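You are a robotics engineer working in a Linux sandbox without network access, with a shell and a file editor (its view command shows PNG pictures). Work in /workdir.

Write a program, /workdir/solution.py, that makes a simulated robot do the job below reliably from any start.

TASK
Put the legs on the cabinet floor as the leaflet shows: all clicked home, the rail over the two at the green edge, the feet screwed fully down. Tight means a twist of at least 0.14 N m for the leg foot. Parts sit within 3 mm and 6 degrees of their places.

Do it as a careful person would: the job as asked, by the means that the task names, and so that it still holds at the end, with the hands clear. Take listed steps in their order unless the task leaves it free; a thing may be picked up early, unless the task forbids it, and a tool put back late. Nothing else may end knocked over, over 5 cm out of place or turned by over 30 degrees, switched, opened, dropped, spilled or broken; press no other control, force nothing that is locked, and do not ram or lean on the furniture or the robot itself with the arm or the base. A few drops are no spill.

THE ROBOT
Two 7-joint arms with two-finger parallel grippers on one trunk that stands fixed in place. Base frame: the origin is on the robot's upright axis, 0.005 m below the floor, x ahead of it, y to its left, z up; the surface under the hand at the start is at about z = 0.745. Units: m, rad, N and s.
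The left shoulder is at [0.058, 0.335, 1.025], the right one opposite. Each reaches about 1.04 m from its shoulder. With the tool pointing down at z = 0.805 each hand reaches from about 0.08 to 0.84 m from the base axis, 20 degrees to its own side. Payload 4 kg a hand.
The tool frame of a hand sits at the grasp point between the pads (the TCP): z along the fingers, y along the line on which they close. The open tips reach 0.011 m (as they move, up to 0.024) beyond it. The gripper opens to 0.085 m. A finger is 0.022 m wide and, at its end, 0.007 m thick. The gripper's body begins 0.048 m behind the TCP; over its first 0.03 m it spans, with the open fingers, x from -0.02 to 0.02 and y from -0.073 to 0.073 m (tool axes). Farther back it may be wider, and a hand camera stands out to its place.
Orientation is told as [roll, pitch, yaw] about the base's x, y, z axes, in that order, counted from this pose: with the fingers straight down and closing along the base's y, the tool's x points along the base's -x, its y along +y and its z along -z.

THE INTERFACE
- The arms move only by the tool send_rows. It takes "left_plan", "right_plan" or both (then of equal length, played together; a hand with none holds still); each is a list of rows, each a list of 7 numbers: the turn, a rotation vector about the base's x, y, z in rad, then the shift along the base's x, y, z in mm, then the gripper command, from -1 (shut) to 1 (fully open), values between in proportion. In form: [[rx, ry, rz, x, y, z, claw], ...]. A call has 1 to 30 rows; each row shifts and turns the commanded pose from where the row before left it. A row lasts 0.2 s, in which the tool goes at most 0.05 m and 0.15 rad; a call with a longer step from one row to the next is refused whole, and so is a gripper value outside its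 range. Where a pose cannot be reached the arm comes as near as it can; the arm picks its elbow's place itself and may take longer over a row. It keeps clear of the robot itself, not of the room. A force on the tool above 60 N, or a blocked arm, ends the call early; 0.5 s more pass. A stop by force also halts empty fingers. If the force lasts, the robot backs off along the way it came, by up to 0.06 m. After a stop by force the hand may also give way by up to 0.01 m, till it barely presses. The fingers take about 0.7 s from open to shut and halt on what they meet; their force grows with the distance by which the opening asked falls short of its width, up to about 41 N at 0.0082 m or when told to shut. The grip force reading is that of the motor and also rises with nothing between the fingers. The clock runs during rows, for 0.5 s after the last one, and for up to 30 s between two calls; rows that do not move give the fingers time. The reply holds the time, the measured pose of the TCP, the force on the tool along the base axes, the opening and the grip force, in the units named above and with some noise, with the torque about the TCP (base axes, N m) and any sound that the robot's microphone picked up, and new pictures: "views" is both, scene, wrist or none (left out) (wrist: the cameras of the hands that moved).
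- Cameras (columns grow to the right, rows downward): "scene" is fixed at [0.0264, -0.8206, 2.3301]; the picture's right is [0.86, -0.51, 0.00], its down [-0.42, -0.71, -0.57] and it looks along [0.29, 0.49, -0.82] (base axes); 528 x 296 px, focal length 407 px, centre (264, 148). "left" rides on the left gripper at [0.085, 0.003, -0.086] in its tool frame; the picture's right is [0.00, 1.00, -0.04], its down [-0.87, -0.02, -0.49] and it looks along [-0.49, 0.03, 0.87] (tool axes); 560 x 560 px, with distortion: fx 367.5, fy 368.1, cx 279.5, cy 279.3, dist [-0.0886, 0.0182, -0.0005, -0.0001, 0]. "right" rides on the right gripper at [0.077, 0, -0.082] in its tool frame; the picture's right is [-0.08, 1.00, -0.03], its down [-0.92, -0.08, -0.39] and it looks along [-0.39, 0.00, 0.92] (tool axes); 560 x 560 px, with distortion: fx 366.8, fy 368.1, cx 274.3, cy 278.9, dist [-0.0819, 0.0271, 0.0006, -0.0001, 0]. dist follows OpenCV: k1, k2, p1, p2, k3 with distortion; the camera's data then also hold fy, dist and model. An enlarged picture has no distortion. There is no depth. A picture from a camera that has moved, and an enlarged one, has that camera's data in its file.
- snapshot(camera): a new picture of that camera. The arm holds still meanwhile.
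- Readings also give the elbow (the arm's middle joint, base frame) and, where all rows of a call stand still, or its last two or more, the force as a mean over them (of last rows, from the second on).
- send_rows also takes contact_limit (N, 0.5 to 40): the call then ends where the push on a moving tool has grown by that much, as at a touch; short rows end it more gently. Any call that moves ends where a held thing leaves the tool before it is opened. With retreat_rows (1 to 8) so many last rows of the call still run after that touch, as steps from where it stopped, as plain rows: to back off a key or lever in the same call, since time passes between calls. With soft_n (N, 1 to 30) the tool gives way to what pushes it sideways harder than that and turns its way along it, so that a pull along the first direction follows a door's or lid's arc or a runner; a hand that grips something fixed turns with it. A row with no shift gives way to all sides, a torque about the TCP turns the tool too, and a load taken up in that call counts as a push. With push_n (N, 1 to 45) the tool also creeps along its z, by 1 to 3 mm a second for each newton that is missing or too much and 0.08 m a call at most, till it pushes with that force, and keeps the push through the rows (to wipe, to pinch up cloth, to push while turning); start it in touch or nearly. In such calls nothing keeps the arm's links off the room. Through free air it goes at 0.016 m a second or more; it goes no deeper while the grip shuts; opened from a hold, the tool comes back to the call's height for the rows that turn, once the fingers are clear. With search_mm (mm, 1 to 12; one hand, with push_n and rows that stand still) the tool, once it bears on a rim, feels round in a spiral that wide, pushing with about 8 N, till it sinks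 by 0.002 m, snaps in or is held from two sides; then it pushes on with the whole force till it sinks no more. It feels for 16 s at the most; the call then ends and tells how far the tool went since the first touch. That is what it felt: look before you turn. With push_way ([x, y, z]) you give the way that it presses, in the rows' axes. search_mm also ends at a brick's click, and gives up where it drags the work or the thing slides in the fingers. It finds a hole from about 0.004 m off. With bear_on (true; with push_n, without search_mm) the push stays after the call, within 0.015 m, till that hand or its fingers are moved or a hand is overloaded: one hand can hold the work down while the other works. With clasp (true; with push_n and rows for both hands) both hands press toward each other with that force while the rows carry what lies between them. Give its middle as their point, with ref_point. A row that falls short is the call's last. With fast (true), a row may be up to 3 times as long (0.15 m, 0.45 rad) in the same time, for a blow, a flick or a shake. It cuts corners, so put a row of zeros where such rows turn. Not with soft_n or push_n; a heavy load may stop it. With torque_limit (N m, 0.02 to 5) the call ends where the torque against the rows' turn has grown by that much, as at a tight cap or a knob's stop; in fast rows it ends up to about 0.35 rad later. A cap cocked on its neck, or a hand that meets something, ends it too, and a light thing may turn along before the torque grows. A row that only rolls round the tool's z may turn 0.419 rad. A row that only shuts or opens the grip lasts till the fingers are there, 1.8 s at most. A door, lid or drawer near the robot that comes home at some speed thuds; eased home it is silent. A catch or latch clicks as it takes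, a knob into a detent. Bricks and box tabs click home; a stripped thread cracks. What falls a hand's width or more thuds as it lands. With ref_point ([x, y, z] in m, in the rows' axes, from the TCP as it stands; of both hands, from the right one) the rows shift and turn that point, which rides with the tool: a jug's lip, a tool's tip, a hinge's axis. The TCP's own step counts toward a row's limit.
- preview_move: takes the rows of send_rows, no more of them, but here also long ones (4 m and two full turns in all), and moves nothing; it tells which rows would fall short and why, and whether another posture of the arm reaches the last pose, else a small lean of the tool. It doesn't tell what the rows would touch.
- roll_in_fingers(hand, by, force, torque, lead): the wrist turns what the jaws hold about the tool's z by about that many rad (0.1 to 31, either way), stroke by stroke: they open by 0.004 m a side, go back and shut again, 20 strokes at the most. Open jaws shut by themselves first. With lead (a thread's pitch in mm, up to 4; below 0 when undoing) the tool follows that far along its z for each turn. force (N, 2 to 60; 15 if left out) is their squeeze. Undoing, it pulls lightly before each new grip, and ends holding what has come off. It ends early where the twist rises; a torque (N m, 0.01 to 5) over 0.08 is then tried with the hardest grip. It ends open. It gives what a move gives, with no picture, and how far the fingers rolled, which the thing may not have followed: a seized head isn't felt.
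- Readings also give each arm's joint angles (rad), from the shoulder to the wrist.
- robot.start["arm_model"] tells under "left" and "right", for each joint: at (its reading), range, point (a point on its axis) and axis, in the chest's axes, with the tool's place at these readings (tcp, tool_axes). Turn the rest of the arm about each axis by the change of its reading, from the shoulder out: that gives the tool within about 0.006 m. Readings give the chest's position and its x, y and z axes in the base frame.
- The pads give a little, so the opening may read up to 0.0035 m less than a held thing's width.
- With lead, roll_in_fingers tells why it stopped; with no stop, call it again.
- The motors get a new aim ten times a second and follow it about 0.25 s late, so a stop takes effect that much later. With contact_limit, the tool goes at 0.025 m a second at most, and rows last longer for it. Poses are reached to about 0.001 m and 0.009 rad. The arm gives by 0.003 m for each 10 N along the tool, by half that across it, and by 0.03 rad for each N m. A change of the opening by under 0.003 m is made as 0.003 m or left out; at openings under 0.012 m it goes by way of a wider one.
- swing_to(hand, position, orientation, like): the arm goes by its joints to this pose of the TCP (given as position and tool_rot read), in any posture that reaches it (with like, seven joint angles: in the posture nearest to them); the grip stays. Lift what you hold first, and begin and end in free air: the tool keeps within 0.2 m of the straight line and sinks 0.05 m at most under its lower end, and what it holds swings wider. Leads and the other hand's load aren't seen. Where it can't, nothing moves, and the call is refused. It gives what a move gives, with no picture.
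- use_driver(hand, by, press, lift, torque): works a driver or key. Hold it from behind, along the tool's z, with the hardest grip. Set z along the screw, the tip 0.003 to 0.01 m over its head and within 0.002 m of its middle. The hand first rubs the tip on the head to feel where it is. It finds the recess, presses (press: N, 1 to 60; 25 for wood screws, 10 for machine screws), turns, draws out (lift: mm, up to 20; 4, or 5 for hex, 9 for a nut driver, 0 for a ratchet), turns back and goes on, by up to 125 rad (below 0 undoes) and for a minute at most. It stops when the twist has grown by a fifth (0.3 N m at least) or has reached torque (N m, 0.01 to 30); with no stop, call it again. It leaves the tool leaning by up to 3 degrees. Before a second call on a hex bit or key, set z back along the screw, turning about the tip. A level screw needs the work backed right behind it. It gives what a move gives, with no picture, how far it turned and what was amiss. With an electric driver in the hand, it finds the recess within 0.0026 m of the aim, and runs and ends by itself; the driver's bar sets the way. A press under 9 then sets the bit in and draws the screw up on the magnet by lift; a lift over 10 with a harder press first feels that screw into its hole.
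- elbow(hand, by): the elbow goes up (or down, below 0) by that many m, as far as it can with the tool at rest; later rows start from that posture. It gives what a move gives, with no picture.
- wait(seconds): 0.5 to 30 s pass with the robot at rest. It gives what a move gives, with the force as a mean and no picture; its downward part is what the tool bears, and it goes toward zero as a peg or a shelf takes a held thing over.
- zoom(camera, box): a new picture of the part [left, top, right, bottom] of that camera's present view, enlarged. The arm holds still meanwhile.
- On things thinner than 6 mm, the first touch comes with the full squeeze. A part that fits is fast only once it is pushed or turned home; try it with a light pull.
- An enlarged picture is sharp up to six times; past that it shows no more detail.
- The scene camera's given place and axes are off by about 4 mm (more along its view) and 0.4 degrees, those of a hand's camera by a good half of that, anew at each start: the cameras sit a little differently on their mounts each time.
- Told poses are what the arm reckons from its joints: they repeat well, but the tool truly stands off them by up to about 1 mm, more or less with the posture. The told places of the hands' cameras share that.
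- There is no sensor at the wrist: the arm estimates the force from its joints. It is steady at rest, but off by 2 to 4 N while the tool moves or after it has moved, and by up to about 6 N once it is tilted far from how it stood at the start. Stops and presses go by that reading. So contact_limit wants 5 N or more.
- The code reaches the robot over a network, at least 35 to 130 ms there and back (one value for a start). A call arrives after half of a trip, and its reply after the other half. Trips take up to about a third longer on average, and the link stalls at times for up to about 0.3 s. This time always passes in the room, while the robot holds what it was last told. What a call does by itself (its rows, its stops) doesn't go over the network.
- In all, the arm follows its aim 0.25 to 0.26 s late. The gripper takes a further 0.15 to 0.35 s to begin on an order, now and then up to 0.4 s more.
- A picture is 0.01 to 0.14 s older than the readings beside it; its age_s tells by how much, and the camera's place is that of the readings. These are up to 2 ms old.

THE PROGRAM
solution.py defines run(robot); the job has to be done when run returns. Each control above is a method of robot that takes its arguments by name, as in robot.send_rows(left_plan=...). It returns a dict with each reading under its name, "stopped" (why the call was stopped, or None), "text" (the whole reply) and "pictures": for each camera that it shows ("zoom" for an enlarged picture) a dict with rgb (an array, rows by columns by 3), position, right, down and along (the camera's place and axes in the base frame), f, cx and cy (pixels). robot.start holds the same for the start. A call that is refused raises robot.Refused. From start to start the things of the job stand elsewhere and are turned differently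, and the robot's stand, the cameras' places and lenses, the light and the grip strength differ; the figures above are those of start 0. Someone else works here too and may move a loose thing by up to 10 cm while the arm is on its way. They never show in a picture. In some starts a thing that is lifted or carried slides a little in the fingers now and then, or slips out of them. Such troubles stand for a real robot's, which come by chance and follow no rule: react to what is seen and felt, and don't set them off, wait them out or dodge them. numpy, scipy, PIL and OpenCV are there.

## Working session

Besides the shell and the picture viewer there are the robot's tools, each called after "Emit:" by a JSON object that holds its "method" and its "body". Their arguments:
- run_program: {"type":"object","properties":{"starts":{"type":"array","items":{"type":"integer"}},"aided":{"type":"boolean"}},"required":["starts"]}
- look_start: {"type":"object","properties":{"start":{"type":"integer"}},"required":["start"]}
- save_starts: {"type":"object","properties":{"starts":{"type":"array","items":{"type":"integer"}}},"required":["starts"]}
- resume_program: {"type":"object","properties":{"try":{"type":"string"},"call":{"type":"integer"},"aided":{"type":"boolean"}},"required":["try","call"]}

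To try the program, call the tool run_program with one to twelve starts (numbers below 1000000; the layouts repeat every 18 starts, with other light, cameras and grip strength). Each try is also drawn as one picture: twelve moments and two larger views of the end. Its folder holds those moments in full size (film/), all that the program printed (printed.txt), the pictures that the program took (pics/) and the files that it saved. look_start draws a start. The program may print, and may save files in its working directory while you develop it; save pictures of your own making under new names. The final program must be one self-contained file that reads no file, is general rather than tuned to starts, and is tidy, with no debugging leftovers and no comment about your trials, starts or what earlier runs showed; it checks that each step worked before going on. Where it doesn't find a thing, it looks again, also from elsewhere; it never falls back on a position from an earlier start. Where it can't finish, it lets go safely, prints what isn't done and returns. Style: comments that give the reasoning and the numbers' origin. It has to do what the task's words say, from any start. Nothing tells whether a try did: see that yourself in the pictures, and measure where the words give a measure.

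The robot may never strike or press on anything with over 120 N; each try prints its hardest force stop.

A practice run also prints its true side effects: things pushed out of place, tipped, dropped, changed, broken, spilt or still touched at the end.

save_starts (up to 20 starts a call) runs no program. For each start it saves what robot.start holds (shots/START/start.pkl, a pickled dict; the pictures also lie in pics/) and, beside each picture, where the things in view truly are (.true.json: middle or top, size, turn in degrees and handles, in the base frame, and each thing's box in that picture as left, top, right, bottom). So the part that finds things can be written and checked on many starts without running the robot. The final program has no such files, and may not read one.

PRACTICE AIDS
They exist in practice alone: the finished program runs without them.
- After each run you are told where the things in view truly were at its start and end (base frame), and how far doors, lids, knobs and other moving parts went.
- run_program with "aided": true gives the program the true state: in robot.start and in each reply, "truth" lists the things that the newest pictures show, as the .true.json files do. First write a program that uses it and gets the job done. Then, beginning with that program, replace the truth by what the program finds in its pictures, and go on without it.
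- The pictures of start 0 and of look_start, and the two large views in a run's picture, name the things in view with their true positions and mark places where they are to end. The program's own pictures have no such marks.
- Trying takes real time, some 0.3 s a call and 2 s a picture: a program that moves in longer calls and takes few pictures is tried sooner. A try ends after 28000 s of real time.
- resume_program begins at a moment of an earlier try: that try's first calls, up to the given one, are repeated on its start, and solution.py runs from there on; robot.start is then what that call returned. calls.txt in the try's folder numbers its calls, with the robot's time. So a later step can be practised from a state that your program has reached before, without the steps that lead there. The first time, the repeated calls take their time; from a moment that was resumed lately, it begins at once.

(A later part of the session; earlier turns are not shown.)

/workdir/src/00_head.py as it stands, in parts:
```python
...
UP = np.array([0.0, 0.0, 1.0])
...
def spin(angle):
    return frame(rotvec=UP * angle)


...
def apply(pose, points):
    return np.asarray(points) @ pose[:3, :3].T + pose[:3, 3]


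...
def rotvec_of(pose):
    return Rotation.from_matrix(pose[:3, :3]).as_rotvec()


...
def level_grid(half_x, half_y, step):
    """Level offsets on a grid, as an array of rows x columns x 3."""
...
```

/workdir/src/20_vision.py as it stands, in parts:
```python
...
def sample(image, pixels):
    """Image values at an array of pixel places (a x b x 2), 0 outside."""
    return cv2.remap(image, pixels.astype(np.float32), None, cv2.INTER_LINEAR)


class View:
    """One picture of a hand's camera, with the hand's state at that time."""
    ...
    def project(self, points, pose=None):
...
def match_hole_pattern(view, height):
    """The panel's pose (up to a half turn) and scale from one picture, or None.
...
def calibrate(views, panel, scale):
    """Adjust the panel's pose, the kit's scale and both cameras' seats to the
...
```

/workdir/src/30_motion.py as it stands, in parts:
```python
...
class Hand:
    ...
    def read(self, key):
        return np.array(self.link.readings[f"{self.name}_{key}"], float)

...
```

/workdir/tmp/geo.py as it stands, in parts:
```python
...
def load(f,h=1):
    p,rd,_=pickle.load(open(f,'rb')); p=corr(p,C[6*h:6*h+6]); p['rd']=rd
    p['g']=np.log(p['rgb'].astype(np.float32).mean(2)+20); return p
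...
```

View /workdir/tmp/a.png

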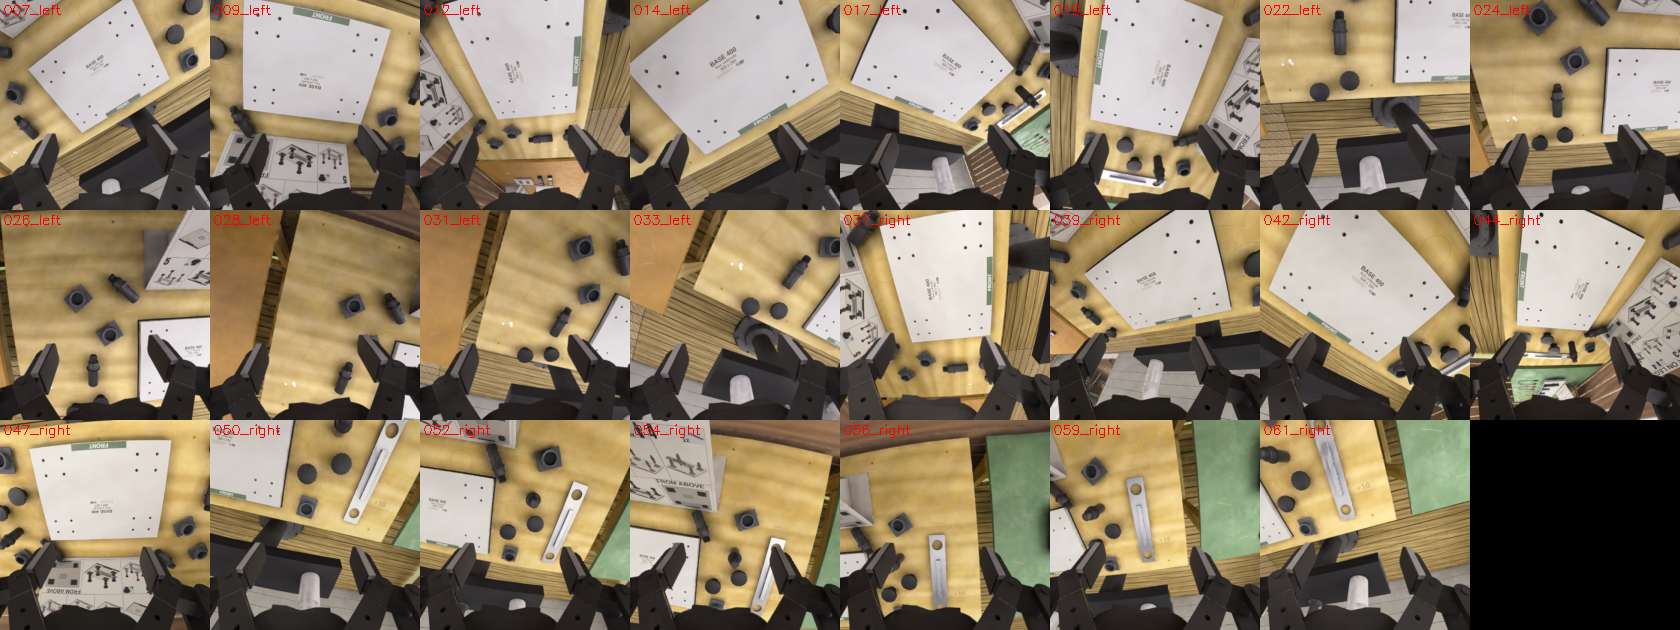

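Emit:
{"method": "run_program", "body": {"starts": [0,2,3,4,5,6,7,8,9,10,11,12], "aided": true}}

```text
start 0: the program ran to its end; ended at 76 s after 51 calls; force stops 0; side effects: none; picture: runs/010_start0/film.png
truly, at the start (base frame, m): plinth rail middle [0.587, -0.36, 0.755], turned 177.0 degrees; knock-in leg holder middle [0.593, -0.097, 0.761], turned -74.0 degrees; knock-in leg holder middle [0.452, -0.17, 0.761], turned -23.0 degrees; knock-in leg holder middle [0.579, 0.592, 0.761], turned -55.0 degrees; knock-in leg holder middle [0.474, 0.431, 0.761], turned -87.0 degrees; cabinet leg middle [0.746, 0.481, 0.765], turned -178.0 degrees; cabinet leg middle [0.712, -0.068, 0.796], turned -75.0 degrees; cabinet leg middle [0.592, 0.467, 0.765], turned 37.0 degrees; cabinet leg middle [0.834, -0.13, 0.765], turned -23.0 degrees; leg foot middle [0.559, -0.203, 0.761], turned 117.0 degrees; leg foot middle [0.365, 0.441, 0.761], turned -82.0 degrees; leg foot middle [0.403, 0.564, 0.761], turned 22.0 degrees; leg foot middle [0.719, -0.197, 0.761], turned -176.0 degrees; cabinet floor panel middle [0.551, 0.15, 0.755], turned -86.0 degrees; leaflet middle [0.864, 0.192, 0.872], turned -81.0 degrees
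truly, at the end (base frame, m): plinth rail middle [0.587, -0.36, 0.755], turned 177.0 degrees; knock-in leg holder middle [0.593, -0.097, 0.761], turned -74.0 degrees; knock-in leg holder middle [0.452, -0.17, 0.761], turned -23.0 degrees; knock-in leg holder middle [0.579, 0.592, 0.761], turned -55.0 degrees; knock-in leg holder middle [0.474, 0.431, 0.761], turned -87.0 degrees; cabinet leg middle [0.746, 0.481, 0.765], turned -178.0 degrees; cabinet leg middle [0.712, -0.068, 0.796], turned -75.0 degrees; cabinet leg middle [0.592, 0.467, 0.765], turned 37.0 degrees; cabinet leg middle [0.834, -0.13, 0.765], turned -23.0 degrees; leg foot middle [0.559, -0.203, 0.761], turned 117.0 degrees; leg foot middle [0.365, 0.441, 0.761], turned -82.0 degrees; leg foot middle [0.403, 0.564, 0.761], turned 22.0 degrees; leg foot middle [0.719, -0.197, 0.761], turned -176.0 degrees

start 2: the program ran to its end; ended at 83 s after 51 calls; force stops 0; side effects: none; picture: runs/010_start2/film.png
truly, at the start (base frame, m): plinth rail middle [0.54, -0.532, 0.759], turned -23.0 degrees; knock-in leg holder middle [0.597, 0.297, 0.765], turned 149.0 degrees; knock-in leg holder middle [0.504, -0.645, 0.765], turned -69.0 degrees; knock-in leg holder middle [0.486, 0.303, 0.765], turned 90.0 degrees; knock-in leg holder middle [0.546, 0.193, 0.765], turned -12.0 degrees; cabinet leg middle [0.836, 0.128, 0.768], turned 42.0 degrees; cabinet leg middle [0.727, -0.373, 0.768], turned 159.0 degrees; cabinet leg middle [0.726, 0.204, 0.768], turned 111.0 degrees; cabinet leg middle [0.787, -0.47, 0.768], turned -18.0 degrees; leg foot middle [0.445, 0.201, 0.765], turned 11.0 degrees; leg foot middle [0.629, -0.394, 0.765], turned -87.0 degrees; leg foot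 middle [0.504, -0.379, 0.765], turned -107.0 degrees; leg foot middle [0.44, -0.414, 0.765], turned 34.0 degrees; cabinet floor panel middle [0.566, -0.122, 0.759], turned -93.0 degrees
truly, at the end (base frame, m): plinth rail middle [0.54, -0.532, 0.759], turned -23.0 degrees; knock-in leg holder middle [0.597, 0.297, 0.765], turned 149.0 degrees; knock-in leg holder middle [0.504, -0.645, 0.765], turned -69.0 degrees; knock-in leg holder middle [0.486, 0.303, 0.765], turned 90.0 degrees; knock-in leg holder middle [0.546, 0.193, 0.765], turned -12.0 degrees; cabinet leg middle [0.836, 0.128, 0.768], turned 42.0 degrees; cabinet leg middle [0.727, -0.373, 0.768], turned 159.0 degrees; cabinet leg middle [0.726, 0.204, 0.768], turned 111.0 degrees; cabinet leg middle [0.787, -0.47, 0.768], turned -18.0 degrees; leg foot middle [0.445, 0.201, 0.765], turned 11.0 degrees; leg foot middle [0.629, -0.394, 0.765], turned -87.0 degrees; leg foot middle [0.504, -0.379, 0.765], turned -107.0 degrees; leg foot middle [0.44, -0.414, 0.765], turned 34.0 degrees

start 3: the program ran to its end; ended at 76 s after 51 calls; force stops 0; side effects: none; picture: runs/010_start3/film.png
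truly, at the start (base frame, m): plinth rail middle [0.587, -0.459, 0.757], turned 179.0 degrees; knock-in leg holder middle [0.841, -0.295, 0.764], turned 68.0 degrees; knock-in leg holder middle [0.442, -0.237, 0.764], turned 88.0 degrees; knock-in leg holder middle [0.639, 0.355, 0.764], turned -77.0 degrees; knock-in leg holder middle [0.669, -0.193, 0.764], turned -175.0 degrees; cabinet leg middle [0.726, 0.347, 0.768], turned -88.0 degrees; cabinet leg middle [0.844, -0.166, 0.768], turned 39.0 degrees; cabinet leg middle [0.697, 0.456, 0.768], turned 14.0 degrees; cabinet leg middle [0.689, -0.285, 0.768], turned -15.0 degrees; leg foot middle [0.515, 0.496, 0.764], turned 5.0 degrees; leg foot middle [0.56, -0.195, 0.764], turned -103.0 degrees; leg foot middle [0.538, 0.369, 0.764], turned -85.0 degrees; leg foot middle [0.448, 0.402, 0.764], turned 84.0 degrees; cabinet floor panel middle [0.584, 0.086, 0.758], turned -88.0 degrees
truly, at the end (base frame, m): plinth rail middle [0.587, -0.459, 0.757], turned 179.0 degrees; knock-in leg holder middle [0.841, -0.295, 0.764], turned 68.0 degrees; knock-in leg holder middle [0.442, -0.237, 0.764], turned 88.0 degrees; knock-in leg holder middle [0.639, 0.355, 0.764], turned -77.0 degrees; knock-in leg holder middle [0.669, -0.193, 0.764], turned -175.0 degrees; cabinet leg middle [0.726, 0.347, 0.768], turned -88.0 degrees; cabinet leg middle [0.844, -0.166, 0.768], turned 39.0 degrees; cabinet leg middle [0.697, 0.456, 0.768], turned 14.0 degrees; cabinet leg middle [0.689, -0.285, 0.768], turned -15.0 degrees; leg foot middle [0.515, 0.496, 0.764], turned 5.0 degrees; leg foot middle [0.56, -0.195, 0.764], turned -103.0 degrees; leg foot middle [0.538, 0.369, 0.764], turned -85.0 degrees; leg foot middle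 [0.448, 0.402, 0.764], turned 84.0 degrees

start 4: the program ran to its end; ended at 79 s after 51 calls; force stops 0; side effects: none; picture: runs/010_start4/film.png
truly, at the start (base frame, m): plinth rail middle [0.518, -0.616, 0.752], turned -41.0 degrees; knock-in leg holder middle [0.453, 0.206, 0.759], turned -55.0 degrees; knock-in leg holder middle [0.627, 0.181, 0.759], turned -122.0 degrees; knock-in leg holder middle [0.495, 0.401, 0.759], turned 159.0 degrees; knock-in leg holder middle [0.544, -0.432, 0.759], turned -85.0 degrees; cabinet leg middle [0.547, 0.181, 0.762], turned -75.0 degrees; cabinet leg middle [0.747, -0.344, 0.762], turned -146.0 degrees; cabinet leg middle [0.793, 0.278, 0.762], turned -104.0 degrees; cabinet leg middle [0.745, -0.465, 0.762], turned 50.0 degrees; leg foot middle [0.727, 0.184, 0.759], turned 41.0 degrees; leg foot middle [0.618, -0.381, 0.759], turned 3.0 degrees; leg foot middle [0.447, -0.411, 0.759], turned 179.0 degrees; leg foot middle [0.652, -0.457, 0.759], turned -10.0 degrees; cabinet floor panel middle [0.543, -0.113, 0.753], turned -94.0 degrees
truly, at the end (base frame, m): plinth rail middle [0.518, -0.616, 0.752], turned -41.0 degrees; knock-in leg holder middle [0.453, 0.206, 0.759], turned -55.0 degrees; knock-in leg holder middle [0.627, 0.181, 0.759], turned -122.0 degrees; knock-in leg holder middle [0.495, 0.401, 0.759], turned 159.0 degrees; knock-in leg holder middle [0.544, -0.432, 0.759], turned -85.0 degrees; cabinet leg middle [0.547, 0.181, 0.762], turned -75.0 degrees; cabinet leg middle [0.747, -0.344, 0.762], turned -146.0 degrees; cabinet leg middle [0.745, -0.465, 0.762], turned 50.0 degrees; leg foot middle [0.727, 0.184, 0.759], turned 41.0 degrees; leg foot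 middle [0.618, -0.381, 0.759], turned 3.0 degrees; leg foot middle [0.447, -0.411, 0.759], turned 179.0 degrees; leg foot middle [0.652, -0.457, 0.759], turned -10.0 degrees

start 5: the program ran to its end; ended at 77 s after 51 calls; force stops 0; side effects: none; picture: runs/010_start5/film.png
truly, at the start (base frame, m): plinth rail middle [0.672, -0.428, 0.756], turned 170.0 degrees; knock-in leg holder middle [0.463, 0.376, 0.763], turned 60.0 degrees; knock-in leg holder middle [0.46, -0.288, 0.763], turned 25.0 degrees; knock-in leg holder middle [0.574, 0.396, 0.763], turned 70.0 degrees; knock-in leg holder middle [0.803, 0.391, 0.763], turned -120.0 degrees; cabinet leg middle [0.743, 0.239, 0.767], turned 168.0 degrees; cabinet leg middle [0.809, -0.202, 0.766], turned -90.0 degrees; cabinet leg middle [0.682, 0.335, 0.766], turned -86.0 degrees; cabinet leg middle [0.75, -0.316, 0.798], turned -96.0 degrees; leg foot middle [0.402, 0.5, 0.763], turned 149.0 degrees; leg foot middle [0.706, -0.244, 0.763], turned -76.0 degrees; leg foot middle [0.565, -0.192, 0.763], turned -169.0 degrees; leg foot middle [0.566, -0.324, 0.763], turned 163.0 degrees; cabinet floor panel middle [0.566, 0.043, 0.757], turned -84.0 degrees
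truly, at the end (base frame, m): plinth rail middle [0.672, -0.428, 0.756], turned 170.0 degrees; knock-in leg holder middle [0.463, 0.376, 0.763], turned 60.0 degrees; knock-in leg holder middle [0.46, -0.288, 0.763], turned 25.0 degrees; knock-in leg holder middle [0.574, 0.396, 0.763], turned 70.0 degrees; knock-in leg holder middle [0.803, 0.391, 0.763], turned -120.0 degrees; cabinet leg middle [0.743, 0.239, 0.767], turned 168.0 degrees; cabinet leg middle [0.809, -0.202, 0.766], turned -90.0 degrees; cabinet leg middle [0.682, 0.335, 0.766], turned -86.0 degrees; cabinet leg middle [0.75, -0.316, 0.798], turned -96.0 degrees; leg foot middle [0.402, 0.5, 0.763], turned 149.0 degrees; leg foot middle [0.706, -0.244, 0.763], turned -76.0 degrees; leg foot middle [0.565, -0.192, 0.763], turned -169.0 degrees; leg foot middle [0.566, -0.324, 0.763], turned 163.0 degrees

start 6: the program ran to its end; ended at 75 s after 51 calls; force stops 0; side effects: none; picture: runs/010_start6/film.png
truly, at the start (base frame, m): plinth rail middle [0.702, -0.458, 0.749], turned -8.0 degrees; knock-in leg holder middle [0.419, 0.302, 0.756], turned 103.0 degrees; knock-in leg holder middle [0.647, 0.418, 0.756], turned 114.0 degrees; knock-in leg holder middle [0.666, -0.375, 0.756], turned -173.0 degrees; knock-in leg holder middle [0.456, -0.496, 0.756], turned -23.0 degrees; cabinet leg middle [0.829, 0.293, 0.759], turned 166.0 degrees; cabinet leg middle [0.744, -0.275, 0.759], turned 12.0 degrees; cabinet leg middle [0.699, 0.281, 0.759], turned -179.0 degrees; cabinet leg middle [0.792, -0.393, 0.791], turned -96.0 degrees; leg foot middle [0.406, 0.447, 0.756], turned 67.0 degrees; leg foot middle [0.558, 0.222, 0.756], turned -92.0 degrees; leg foot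 middle [0.458, -0.34, 0.756], turned -174.0 degrees; leg foot middle [0.892, -0.312, 0.756], turned 16.0 degrees; cabinet floor panel middle [0.588, -0.043, 0.75], turned -87.0 degrees; leaflet middle [0.896, 0.016, 0.87], turned -90.0 degrees
truly, at the end (base frame, m): plinth rail middle [0.702, -0.458, 0.749], turned -8.0 degrees; knock-in leg holder middle [0.419, 0.302, 0.756], turned 103.0 degrees; knock-in leg holder middle [0.647, 0.418, 0.756], turned 114.0 degrees; knock-in leg holder middle [0.666, -0.375, 0.756], turned -173.0 degrees; knock-in leg holder middle [0.456, -0.496, 0.756], turned -23.0 degrees; cabinet leg middle [0.829, 0.293, 0.759], turned 166.0 degrees; cabinet leg middle [0.744, -0.275, 0.759], turned 12.0 degrees; cabinet leg middle [0.699, 0.281, 0.759], turned -179.0 degrees; cabinet leg middle [0.792, -0.393, 0.791], turned -96.0 degrees; leg foot middle [0.406, 0.447, 0.756], turned 67.0 degrees; leg foot middle [0.558, 0.222, 0.756], turned -92.0 degrees; leg foot middle [0.458, -0.34, 0.756], turned -174.0 degrees; leg foot middle [0.892, -0.312, 0.756], turned 16.0 degrees

start 7: the program ran to its end; ended at 76 s after 51 calls; force stops 0; side effects: none; picture: runs/010_start7/film.png
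truly, at the start (base frame, m): plinth rail middle [0.535, -0.467, 0.749], turned 168.0 degrees; knock-in leg holder middle [0.645, 0.504, 0.756], turned -156.0 degrees; knock-in leg holder middle [0.405, -0.228, 0.756], turned -89.0 degrees; knock-in leg holder middle [0.624, 0.31, 0.756], turned -29.0 degrees; knock-in leg holder middle [0.46, 0.367, 0.756], turned -1.0 degrees; cabinet leg middle [0.799, 0.299, 0.76], turned -160.0 degrees; cabinet leg middle [0.807, -0.257, 0.76], turned -16.0 degrees; cabinet leg middle [0.699, 0.376, 0.76], turned 90.0 degrees; cabinet leg middle [0.8, -0.375, 0.76], turned 87.0 degrees; leg foot middle [0.445, 0.472, 0.756], turned -17.0 degrees; leg foot middle [0.706, -0.227, 0.756], turned -118.0 degrees; leg foot middle [0.503, -0.286, 0.756], turned 97.0 degrees; leg foot middle [0.602, -0.237, 0.756], turned -99.0 degrees; cabinet floor panel middle [0.572, 0.037, 0.75], turned -93.0 degrees; leaflet middle [0.877, 0.013, 0.868], turned -94.0 degrees
truly, at the end (base frame, m): plinth rail middle [0.535, -0.467, 0.749], turned 168.0 degrees; knock-in leg holder middle [0.645, 0.504, 0.756], turned -156.0 degrees; knock-in leg holder middle [0.405, -0.228, 0.756], turned -89.0 degrees; knock-in leg holder middle [0.624, 0.31, 0.756], turned -29.0 degrees; knock-in leg holder middle [0.46, 0.367, 0.756], turned -1.0 degrees; cabinet leg middle [0.799, 0.299, 0.76], turned -160.0 degrees; cabinet leg middle [0.807, -0.257, 0.76], turned -16.0 degrees; cabinet leg middle [0.699, 0.376, 0.76], turned 90.0 degrees; cabinet leg middle [0.8, -0.375, 0.76], turned 87.0 degrees; leg foot middle [0.445, 0.472, 0.756], turned -17.0 degrees; leg foot middle [0.706, -0.227, 0.756], turned -118.0 degrees; leg foot middle [0.503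, -0.286, 0.756], turned 97.0 degrees; leg foot middle [0.602, -0.237, 0.756], turned -99.0 degrees

start 8: the program ran to its end; ended at 80 s after 51 calls; force stops 0; side effects: none; picture: runs/010_start8/film.png
truly, at the start (base frame, m): plinth rail middle [0.67, -0.478, 0.749], turned 9.0 degrees; knock-in leg holder middle [0.447, 0.322, 0.755], turned -81.0 degrees; knock-in leg holder middle [0.531, -0.237, 0.755], turned -120.0 degrees; knock-in leg holder middle [0.815, -0.319, 0.755], turned -77.0 degrees; knock-in leg holder middle [0.602, 0.415, 0.755], turned 8.0 degrees; cabinet leg middle [0.82, 0.306, 0.759], turned -111.0 degrees; cabinet leg middle [0.73, -0.246, 0.759], turned -165.0 degrees; cabinet leg middle [0.73, 0.307, 0.759], turned 84.0 degrees; cabinet leg middle [0.714, -0.353, 0.759], turned 85.0 degrees; leg foot middle [0.467, 0.413, 0.755], turned 38.0 degrees; leg foot middle [0.541, 0.33, 0.755], turned 10.0 degrees; leg foot middle [0.619, -0.222, 0.755], turned 101.0 degrees; leg foot middle [0.525, -0.375, 0.755], turned 129.0 degrees; cabinet floor panel middle [0.583, 0.027, 0.749], turned -94.0 degrees
truly, at the end (base frame, m): plinth rail middle [0.67, -0.478, 0.749], turned 9.0 degrees; knock-in leg holder middle [0.447, 0.322, 0.755], turned -81.0 degrees; knock-in leg holder middle [0.531, -0.237, 0.755], turned -120.0 degrees; knock-in leg holder middle [0.602, 0.415, 0.755], turned 8.0 degrees; cabinet leg middle [0.82, 0.306, 0.759], turned -111.0 degrees; cabinet leg middle [0.73, -0.246, 0.759], turned -165.0 degrees; cabinet leg middle [0.73, 0.307, 0.759], turned 84.0 degrees; cabinet leg middle [0.714, -0.353, 0.759], turned 85.0 degrees; leg foot middle [0.467, 0.413, 0.755],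 turned 38.0 degrees; leg foot middle [0.541, 0.33, 0.755], turned 10.0 degrees; leg foot middle [0.619, -0.222, 0.755], turned 101.0 degrees; leg foot middle [0.525, -0.375, 0.755], turned 129.0 degrees

start 9: the program ran to its end; ended at 76 s after 51 calls; force stops 0; side effects: none; picture: runs/010_start9/film.png
truly, at the start (base frame, m): plinth rail middle [0.515, -0.351, 0.749], turned -11.0 degrees; knock-in leg holder middle [0.723, 0.342, 0.755], turned 40.0 degrees; knock-in leg holder middle [0.502, -0.248, 0.755], turned -89.0 degrees; knock-in leg holder middle [0.588, 0.35, 0.755], turned 42.0 degrees; knock-in leg holder middle [0.581, -0.271, 0.755], turned -107.0 degrees; cabinet leg middle [0.82, 0.23, 0.759], turned 179.0 degrees; cabinet leg middle [0.764, -0.218, 0.759], turned 160.0 degrees; cabinet leg middle [0.862, 0.34, 0.759], turned 32.0 degrees; cabinet leg middle [0.677, -0.279, 0.791], turned -75.0 degrees; leg foot middle [0.469, 0.379, 0.755], turned -117.0 degrees; leg foot middle [0.568, -0.444, 0.755], turned 92.0 degrees; leg foot middle [0.671, 0.456, 0.755], turned 28.0 degrees; leg foot middle [0.879, -0.243, 0.755], turned 19.0 degrees; cabinet floor panel middle [0.562, 0.051, 0.749], turned -93.0 degrees
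truly, at the end (base frame, m): plinth rail middle [0.515, -0.351, 0.749], turned -11.0 degrees; knock-in leg holder middle [0.723, 0.342, 0.755], turned 40.0 degrees; knock-in leg holder middle [0.502, -0.248, 0.755], turned -89.0 degrees; knock-in leg holder middle [0.588, 0.35, 0.755], turned 42.0 degrees; knock-in leg holder middle [0.581, -0.271, 0.755], turned -107.0 degrees; cabinet leg middle [0.82, 0.23, 0.759], turned 179.0 degrees; cabinet leg middle [0.764, -0.218, 0.759], turned 160.0 degrees; cabinet leg middle [0.862, 0.34, 0.759], turned 32.0 degrees; leg foot middle [0.469, 0.379, 0.755], turned -117.0 degrees; leg foot middle [0.568, -0.444, 0.755], turned 92.0 degrees; leg foot middle [0.671, 0.456, 0.755], turned 28.0 degrees; leg foot middle [0.879, -0.243, 0.755], turned 19.0 degrees

start 10: the program ran to its end; ended at 78 s after 51 calls; force stops 0; side effects: none; picture: runs/010_start10/film.png
truly, at the start (base frame, m): plinth rail middle [0.657, -0.533, 0.756], turned 174.0 degrees; knock-in leg holder middle [0.498, 0.448, 0.763], turned -92.0 degrees; knock-in leg holder middle [0.642, 0.303, 0.763], turned -67.0 degrees; knock-in leg holder middle [0.615, 0.404, 0.763], turned -143.0 degrees; knock-in leg holder middle [0.581, -0.357, 0.763], turned -169.0 degrees; cabinet leg middle [0.934, 0.245, 0.767], turned -31.0 degrees; cabinet leg middle [0.712, -0.285, 0.767], turned -30.0 degrees; cabinet leg middle [0.869, 0.369, 0.767], turned 92.0 degrees; cabinet leg middle [0.82, -0.368, 0.767], turned 109.0 degrees; leg foot middle [0.482, -0.391, 0.763], turned 175.0 degrees; leg foot middle [0.47, 0.286, 0.763], turned 30.0 degrees; leg foot middle [0.519, -0.263, 0.763], turned 107.0 degrees; leg foot middle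 [0.699, -0.363, 0.763], turned -92.0 degrees; cabinet floor panel middle [0.624, -0.015, 0.757], turned -88.0 degrees
truly, at the end (base frame, m): plinth rail middle [0.657, -0.533, 0.756], turned 174.0 degrees; knock-in leg holder middle [0.498, 0.448, 0.763], turned -92.0 degrees; knock-in leg holder middle [0.642, 0.303, 0.763], turned -67.0 degrees; knock-in leg holder middle [0.615, 0.404, 0.763], turned -143.0 degrees; knock-in leg holder middle [0.581, -0.357, 0.763], turned -169.0 degrees; cabinet leg middle [0.712, -0.285, 0.767], turned -30.0 degrees; cabinet leg middle [0.869, 0.369, 0.767], turned 92.0 degrees; cabinet leg middle [0.82, -0.368, 0.767], turned 109.0 degrees; leg foot middle [0.482, -0.391, 0.763], turned 175.0 degrees; leg foot middle [0.47, 0.286, 0.763], turned 30.0 degrees; leg foot middle [0.519, -0.263, 0.763], turned 107.0 degrees; leg foot middle [0.699, -0.363, 0.763], turned -92.0 degrees

start 11: the program ran to its end; ended at 79 s after 51 calls; force stops 0; side effects: none; picture: runs/010_start11/film.png
truly, at the start (base frame, m): plinth rail middle [0.579, -0.359, 0.751], turned 12.0 degrees; knock-in leg holder middle [0.525, 0.344, 0.757], turned 36.0 degrees; knock-in leg holder middle [0.46, -0.238, 0.757], turned -142.0 degrees; knock-in leg holder middle [0.634, 0.507, 0.757], turned 32.0 degrees; knock-in leg holder middle [0.514, 0.454, 0.757], turned -126.0 degrees; cabinet leg middle [0.749, 0.349, 0.76], turned 38.0 degrees; cabinet leg middle [0.827, -0.197, 0.76], turned -44.0 degrees; cabinet leg middle [0.785, 0.469, 0.76], turned 68.0 degrees; cabinet leg middle [0.856, -0.326, 0.76], turned -3.0 degrees; leg foot middle [0.64, 0.322, 0.757], turned 102.0 degrees; leg foot middle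 [0.632, -0.191, 0.757], turned -100.0 degrees; leg foot middle [0.564, -0.263, 0.757], turned -120.0 degrees; leg foot middle [0.569, -0.432, 0.757], turned -96.0 degrees; cabinet floor panel middle [0.616, 0.077, 0.752], turned -93.0 degrees
truly, at the end (base frame, m): plinth rail middle [0.579, -0.359, 0.751], turned 12.0 degrees; knock-in leg holder middle [0.525, 0.344, 0.757], turned 36.0 degrees; knock-in leg holder middle [0.46, -0.238, 0.757], turned -142.0 degrees; knock-in leg holder middle [0.634, 0.507, 0.757], turned 32.0 degrees; knock-in leg holder middle [0.514, 0.454, 0.757], turned -126.0 degrees; cabinet leg middle [0.749, 0.349, 0.76], turned 38.0 degrees; cabinet leg middle [0.827, -0.197, 0.76], turned -44.0 degrees; cabinet leg middle [0.785, 0.469, 0.76], turned 68.0 degrees; cabinet leg middle [0.856, -0.326, 0.76], turned -3.0 degrees; leg foot middle [0.64, 0.322, 0.757], turned 102.0 degrees; leg foot middle [0.632, -0.191, 0.757], turned -100.0 degrees; leg foot middle [0.564, -0.263, 0.757], turned -120.0 degrees; leg foot middle [0.569, -0.432, 0.757], turned -96.0 degrees

start 12: the program ran to its end; ended at 79 s after 51 calls; force stops 0; side effects: none; picture: runs/010_start12/film.png
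truly, at the start (base frame, m): plinth rail middle [0.697, -0.424, 0.741], turned -5.0 degrees; knock-in leg holder middle [0.55, -0.262, 0.747], turned -2.0 degrees; knock-in leg holder middle [0.413, -0.244, 0.747], turned -170.0 degrees; knock-in leg holder middle [0.645, 0.46, 0.747], turned 158.0 degrees; knock-in leg holder middle [0.457, -0.339, 0.747], turned 111.0 degrees; cabinet leg middle [0.678, 0.319, 0.751], turned 175.0 degrees; cabinet leg middle [0.755, -0.264, 0.751], turned -25.0 degrees; cabinet leg middle [0.727, 0.438, 0.751], turned 81.0 degrees; cabinet leg middle [0.894, -0.304, 0.751], turned -173.0 degrees; leg foot middle [0.471, 0.479, 0.747], turned -30.0 degrees; leg foot middle [0.403, 0.391, 0.747], turned -118.0 degrees; leg foot middle [0.543, 0.29, 0.747], turned 34.0 degrees; leg foot middle [0.662, -0.234, 0.747], turned 114.0 degrees; cabinet floor panel middle [0.569, 0.038, 0.741], turned -92.0 degrees
truly, at the end (base frame, m): plinth rail middle [0.697, -0.424, 0.741], turned -5.0 degrees; knock-in leg holder middle [0.55, -0.262, 0.747], turned -2.0 degrees; knock-in leg holder middle [0.413, -0.244, 0.747], turned -170.0 degrees; knock-in leg holder middle [0.645, 0.46, 0.747], turned 158.0 degrees; knock-in leg holder middle [0.457, -0.339, 0.747], turned 111.0 degrees; cabinet leg middle [0.678, 0.319, 0.751], turned 175.0 degrees; cabinet leg middle [0.755, -0.264, 0.751], turned -25.0 degrees; cabinet leg middle [0.727, 0.438, 0.751], turned 81.0 degrees; cabinet leg middle [0.894, -0.304, 0.751], turned -173.0 degrees; leg foot middle [0.471, 0.479, 0.747], turned -30.0 degrees; leg foot middle [0.403, 0.391, 0.747], turned -118.0 degrees; leg foot middle [0.543, 0.29, 0.747], turned 34.0 degrees; leg foot middle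 [0.662, -0.234, 0.747], turned 114.0 degrees
```

```bash
cd /workdir; ls runs; df -h . | tail -1
```

```text
002_start0
004_start0
005_start0
006_start0
007_start0
008_start0
009_start1
010_start0
010_start10
010_start11
010_start12
010_start2
010_start3
010_start4
010_start5
010_start6
010_start7
010_start8
010_start9
/dev/vda        252G  2.2G   80G   3% /
```

```bash
cd /workdir; cat > tmp/off.py <<'E'
import glob,pickle,sys,time
for f in sorted(glob.glob('/workdir/src/[0-8]*.py')): exec(compile(open(f).read(),f,'exec'))
np.set_printoptions(suppress=True,precision=3,linewidth=200)
def data(s):
    return pickle.load(open(sorted(glob.glob(f'/workdir/runs/*_start{s}/data.pkl'))[-1],'rb'))
def mosaic(ims,cols,out='/workdir/tmp/a.png'):
    ims=list(ims)
    while len(ims)%cols: ims.append(ims[0]*0)
    cv2.imwrite(out,np.vstack([np.hstack(ims[i:i+cols]) for i in range(0,len(ims),cols)]))
E
cat > tmp/t1.py <<'E'
from off import *
ims=[]
for s in range(13):
    d=data(s); V=[View(*a,np.eye(4)) for a in [d['first']]+d['cal']]; t=time.time()
    ok=[match_hole_pattern(v,0.76) is not None for v in V]
    p,sc=match_hole_pattern(V[0],0.76); t1=time.time(); p,sc,C=calibrate(V,p,sc)
    T=[t for t in d['truth'].values() if 'panel' in t['name']][0]
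    print(s,sum(ok),np.round((p[:3,3]-UP*0.008*sc-T['centre'])*1000,1),round(sc*368-T['size'][0]*1000,1),round(np.degrees(rotvec_of(p)[2]),1),T['yaw'],[np.round(c[:3,3]*1000,1) for c in C.values()],round(t1-t,1),round(time.time()-t1,1))
    pickle.dump((p,sc,C),open(f'tmp/cal{s}.pkl','wb'))
    if p[0,1]<0: p=p@spin(np.pi)
    V=[View(*a,C[a[1]]) for a in d['cal']+d['sur']]
    G=apply(p,level_grid(0.85,0.45,0.003)+(0,0.12,-0.016*sc-0.003)); 
    A=np.array([np.where(sample(v.clear,v.project(G))[...,None]>0,sample(v.rgb,v.project(G)),np.nan) for v in V]); im=np.nan_to_num(np.nanmedian(A,0)).astype(np.uint8)
    ims.append(np.rot90(im)[:,:,::-1])
mosaic(ims[:12],3)
E
python3 tmp/t1.py 2>&1 | grep -v -i warn
```

```text
  A=np.array([np.where(sample(v.clear,v.project(G))[...,None]>0,sample(v.rgb,v.project(G)),np.nan) for v in V]); im=np.nan_to_num(np.nanmedian(A,0)).astype(np.uint8)
0 11 [ 0.3 -0.1  0.4] 0.2 94.4 -86.0 [array([-1. ,  1.1, -1.4]), array([3.4, 1.6, 4.8])] 0.2 0.5
1 11 [ 0.9  0.1 -1.5] -2.0 88.0 -92.0 [array([ 2.1,  2.7, -5.5]), array([ 1.3, -1. , -0.6])] 0.2 0.6
2 11 [ 0.6 -0.2 -0.7] -0.9 86.5 -93.0 [array([-0.6, -1.8, -1.3]), array([-1.3, -1. ,  2. ])] 0.1 0.5
3 11 [-1.   0.  -0.5] -0.6 92.0 -88.0 [array([-0.2, -1.4,  2.8]), array([-0.8, -1.1,  0.2])] 0.2 0.4
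4 11 [-0.6 -0.3 -0.6] -1.0 86.2 -94.0 [array([ 1.4, -3.6, -0.4]), array([ 0.3, -0.1, -3.9])] 0.2 0.5
5 11 [ 0.3 -0.4 -1.7] -1.5 95.9 -84.0 [array([ 0.8, -0.4,  2.3]), array([ 1.4,  0.6, -3.1])] 0.2 0.5
6 11 [ 0.1  0.7 -0.6] -0.7 93.1 -87.0 [array([-1.5,  1.7, -1.4]), array([ 0.7, -0.9,  1.5])] 0.2 0.4
7 11 [ 0.6  0.4 -0.7] 0.6 87.5 -93.0 [array([ 2.5,  1. , -2.8]), array([-1.5,  1.7,  0. ])] 0.2 0.5
8 11 [ 0.2 -0.8 -2. ] -1.1 86.3 -94.0 [array([0.5, 0.5, 3.6]), array([1.5, 0.8, 6.4])] 0.2 0.7
9 11 [ 1.   0.9 -0.5] 0.1 86.7 -93.0 [array([-1. ,  0.7,  4.1]), array([-0.9, -3.3,  0.8])] 0.2 0.5
10 11 [-0.2 -1.3 -0.7] 0.4 92.2 -88.0 [array([-1.4, -2.1,  1.9]), array([1.4, 0.5, 0.3])] 0.2 0.5
11 11 [-1.  -0.6 -0.6] -1.9 87.1 -93.0 [array([ 0.3,  0.4, -0.8]), array([ 0.9,  0.5, -2.8])] 0.2 0.4
12 11 [ 0.1 -0.3 -0.1] 1.0 87.4 -92.0 [array([1.1, 0.2, 2.6]), array([1.8, 1.4, 3.2])] 0.2 0.6
```

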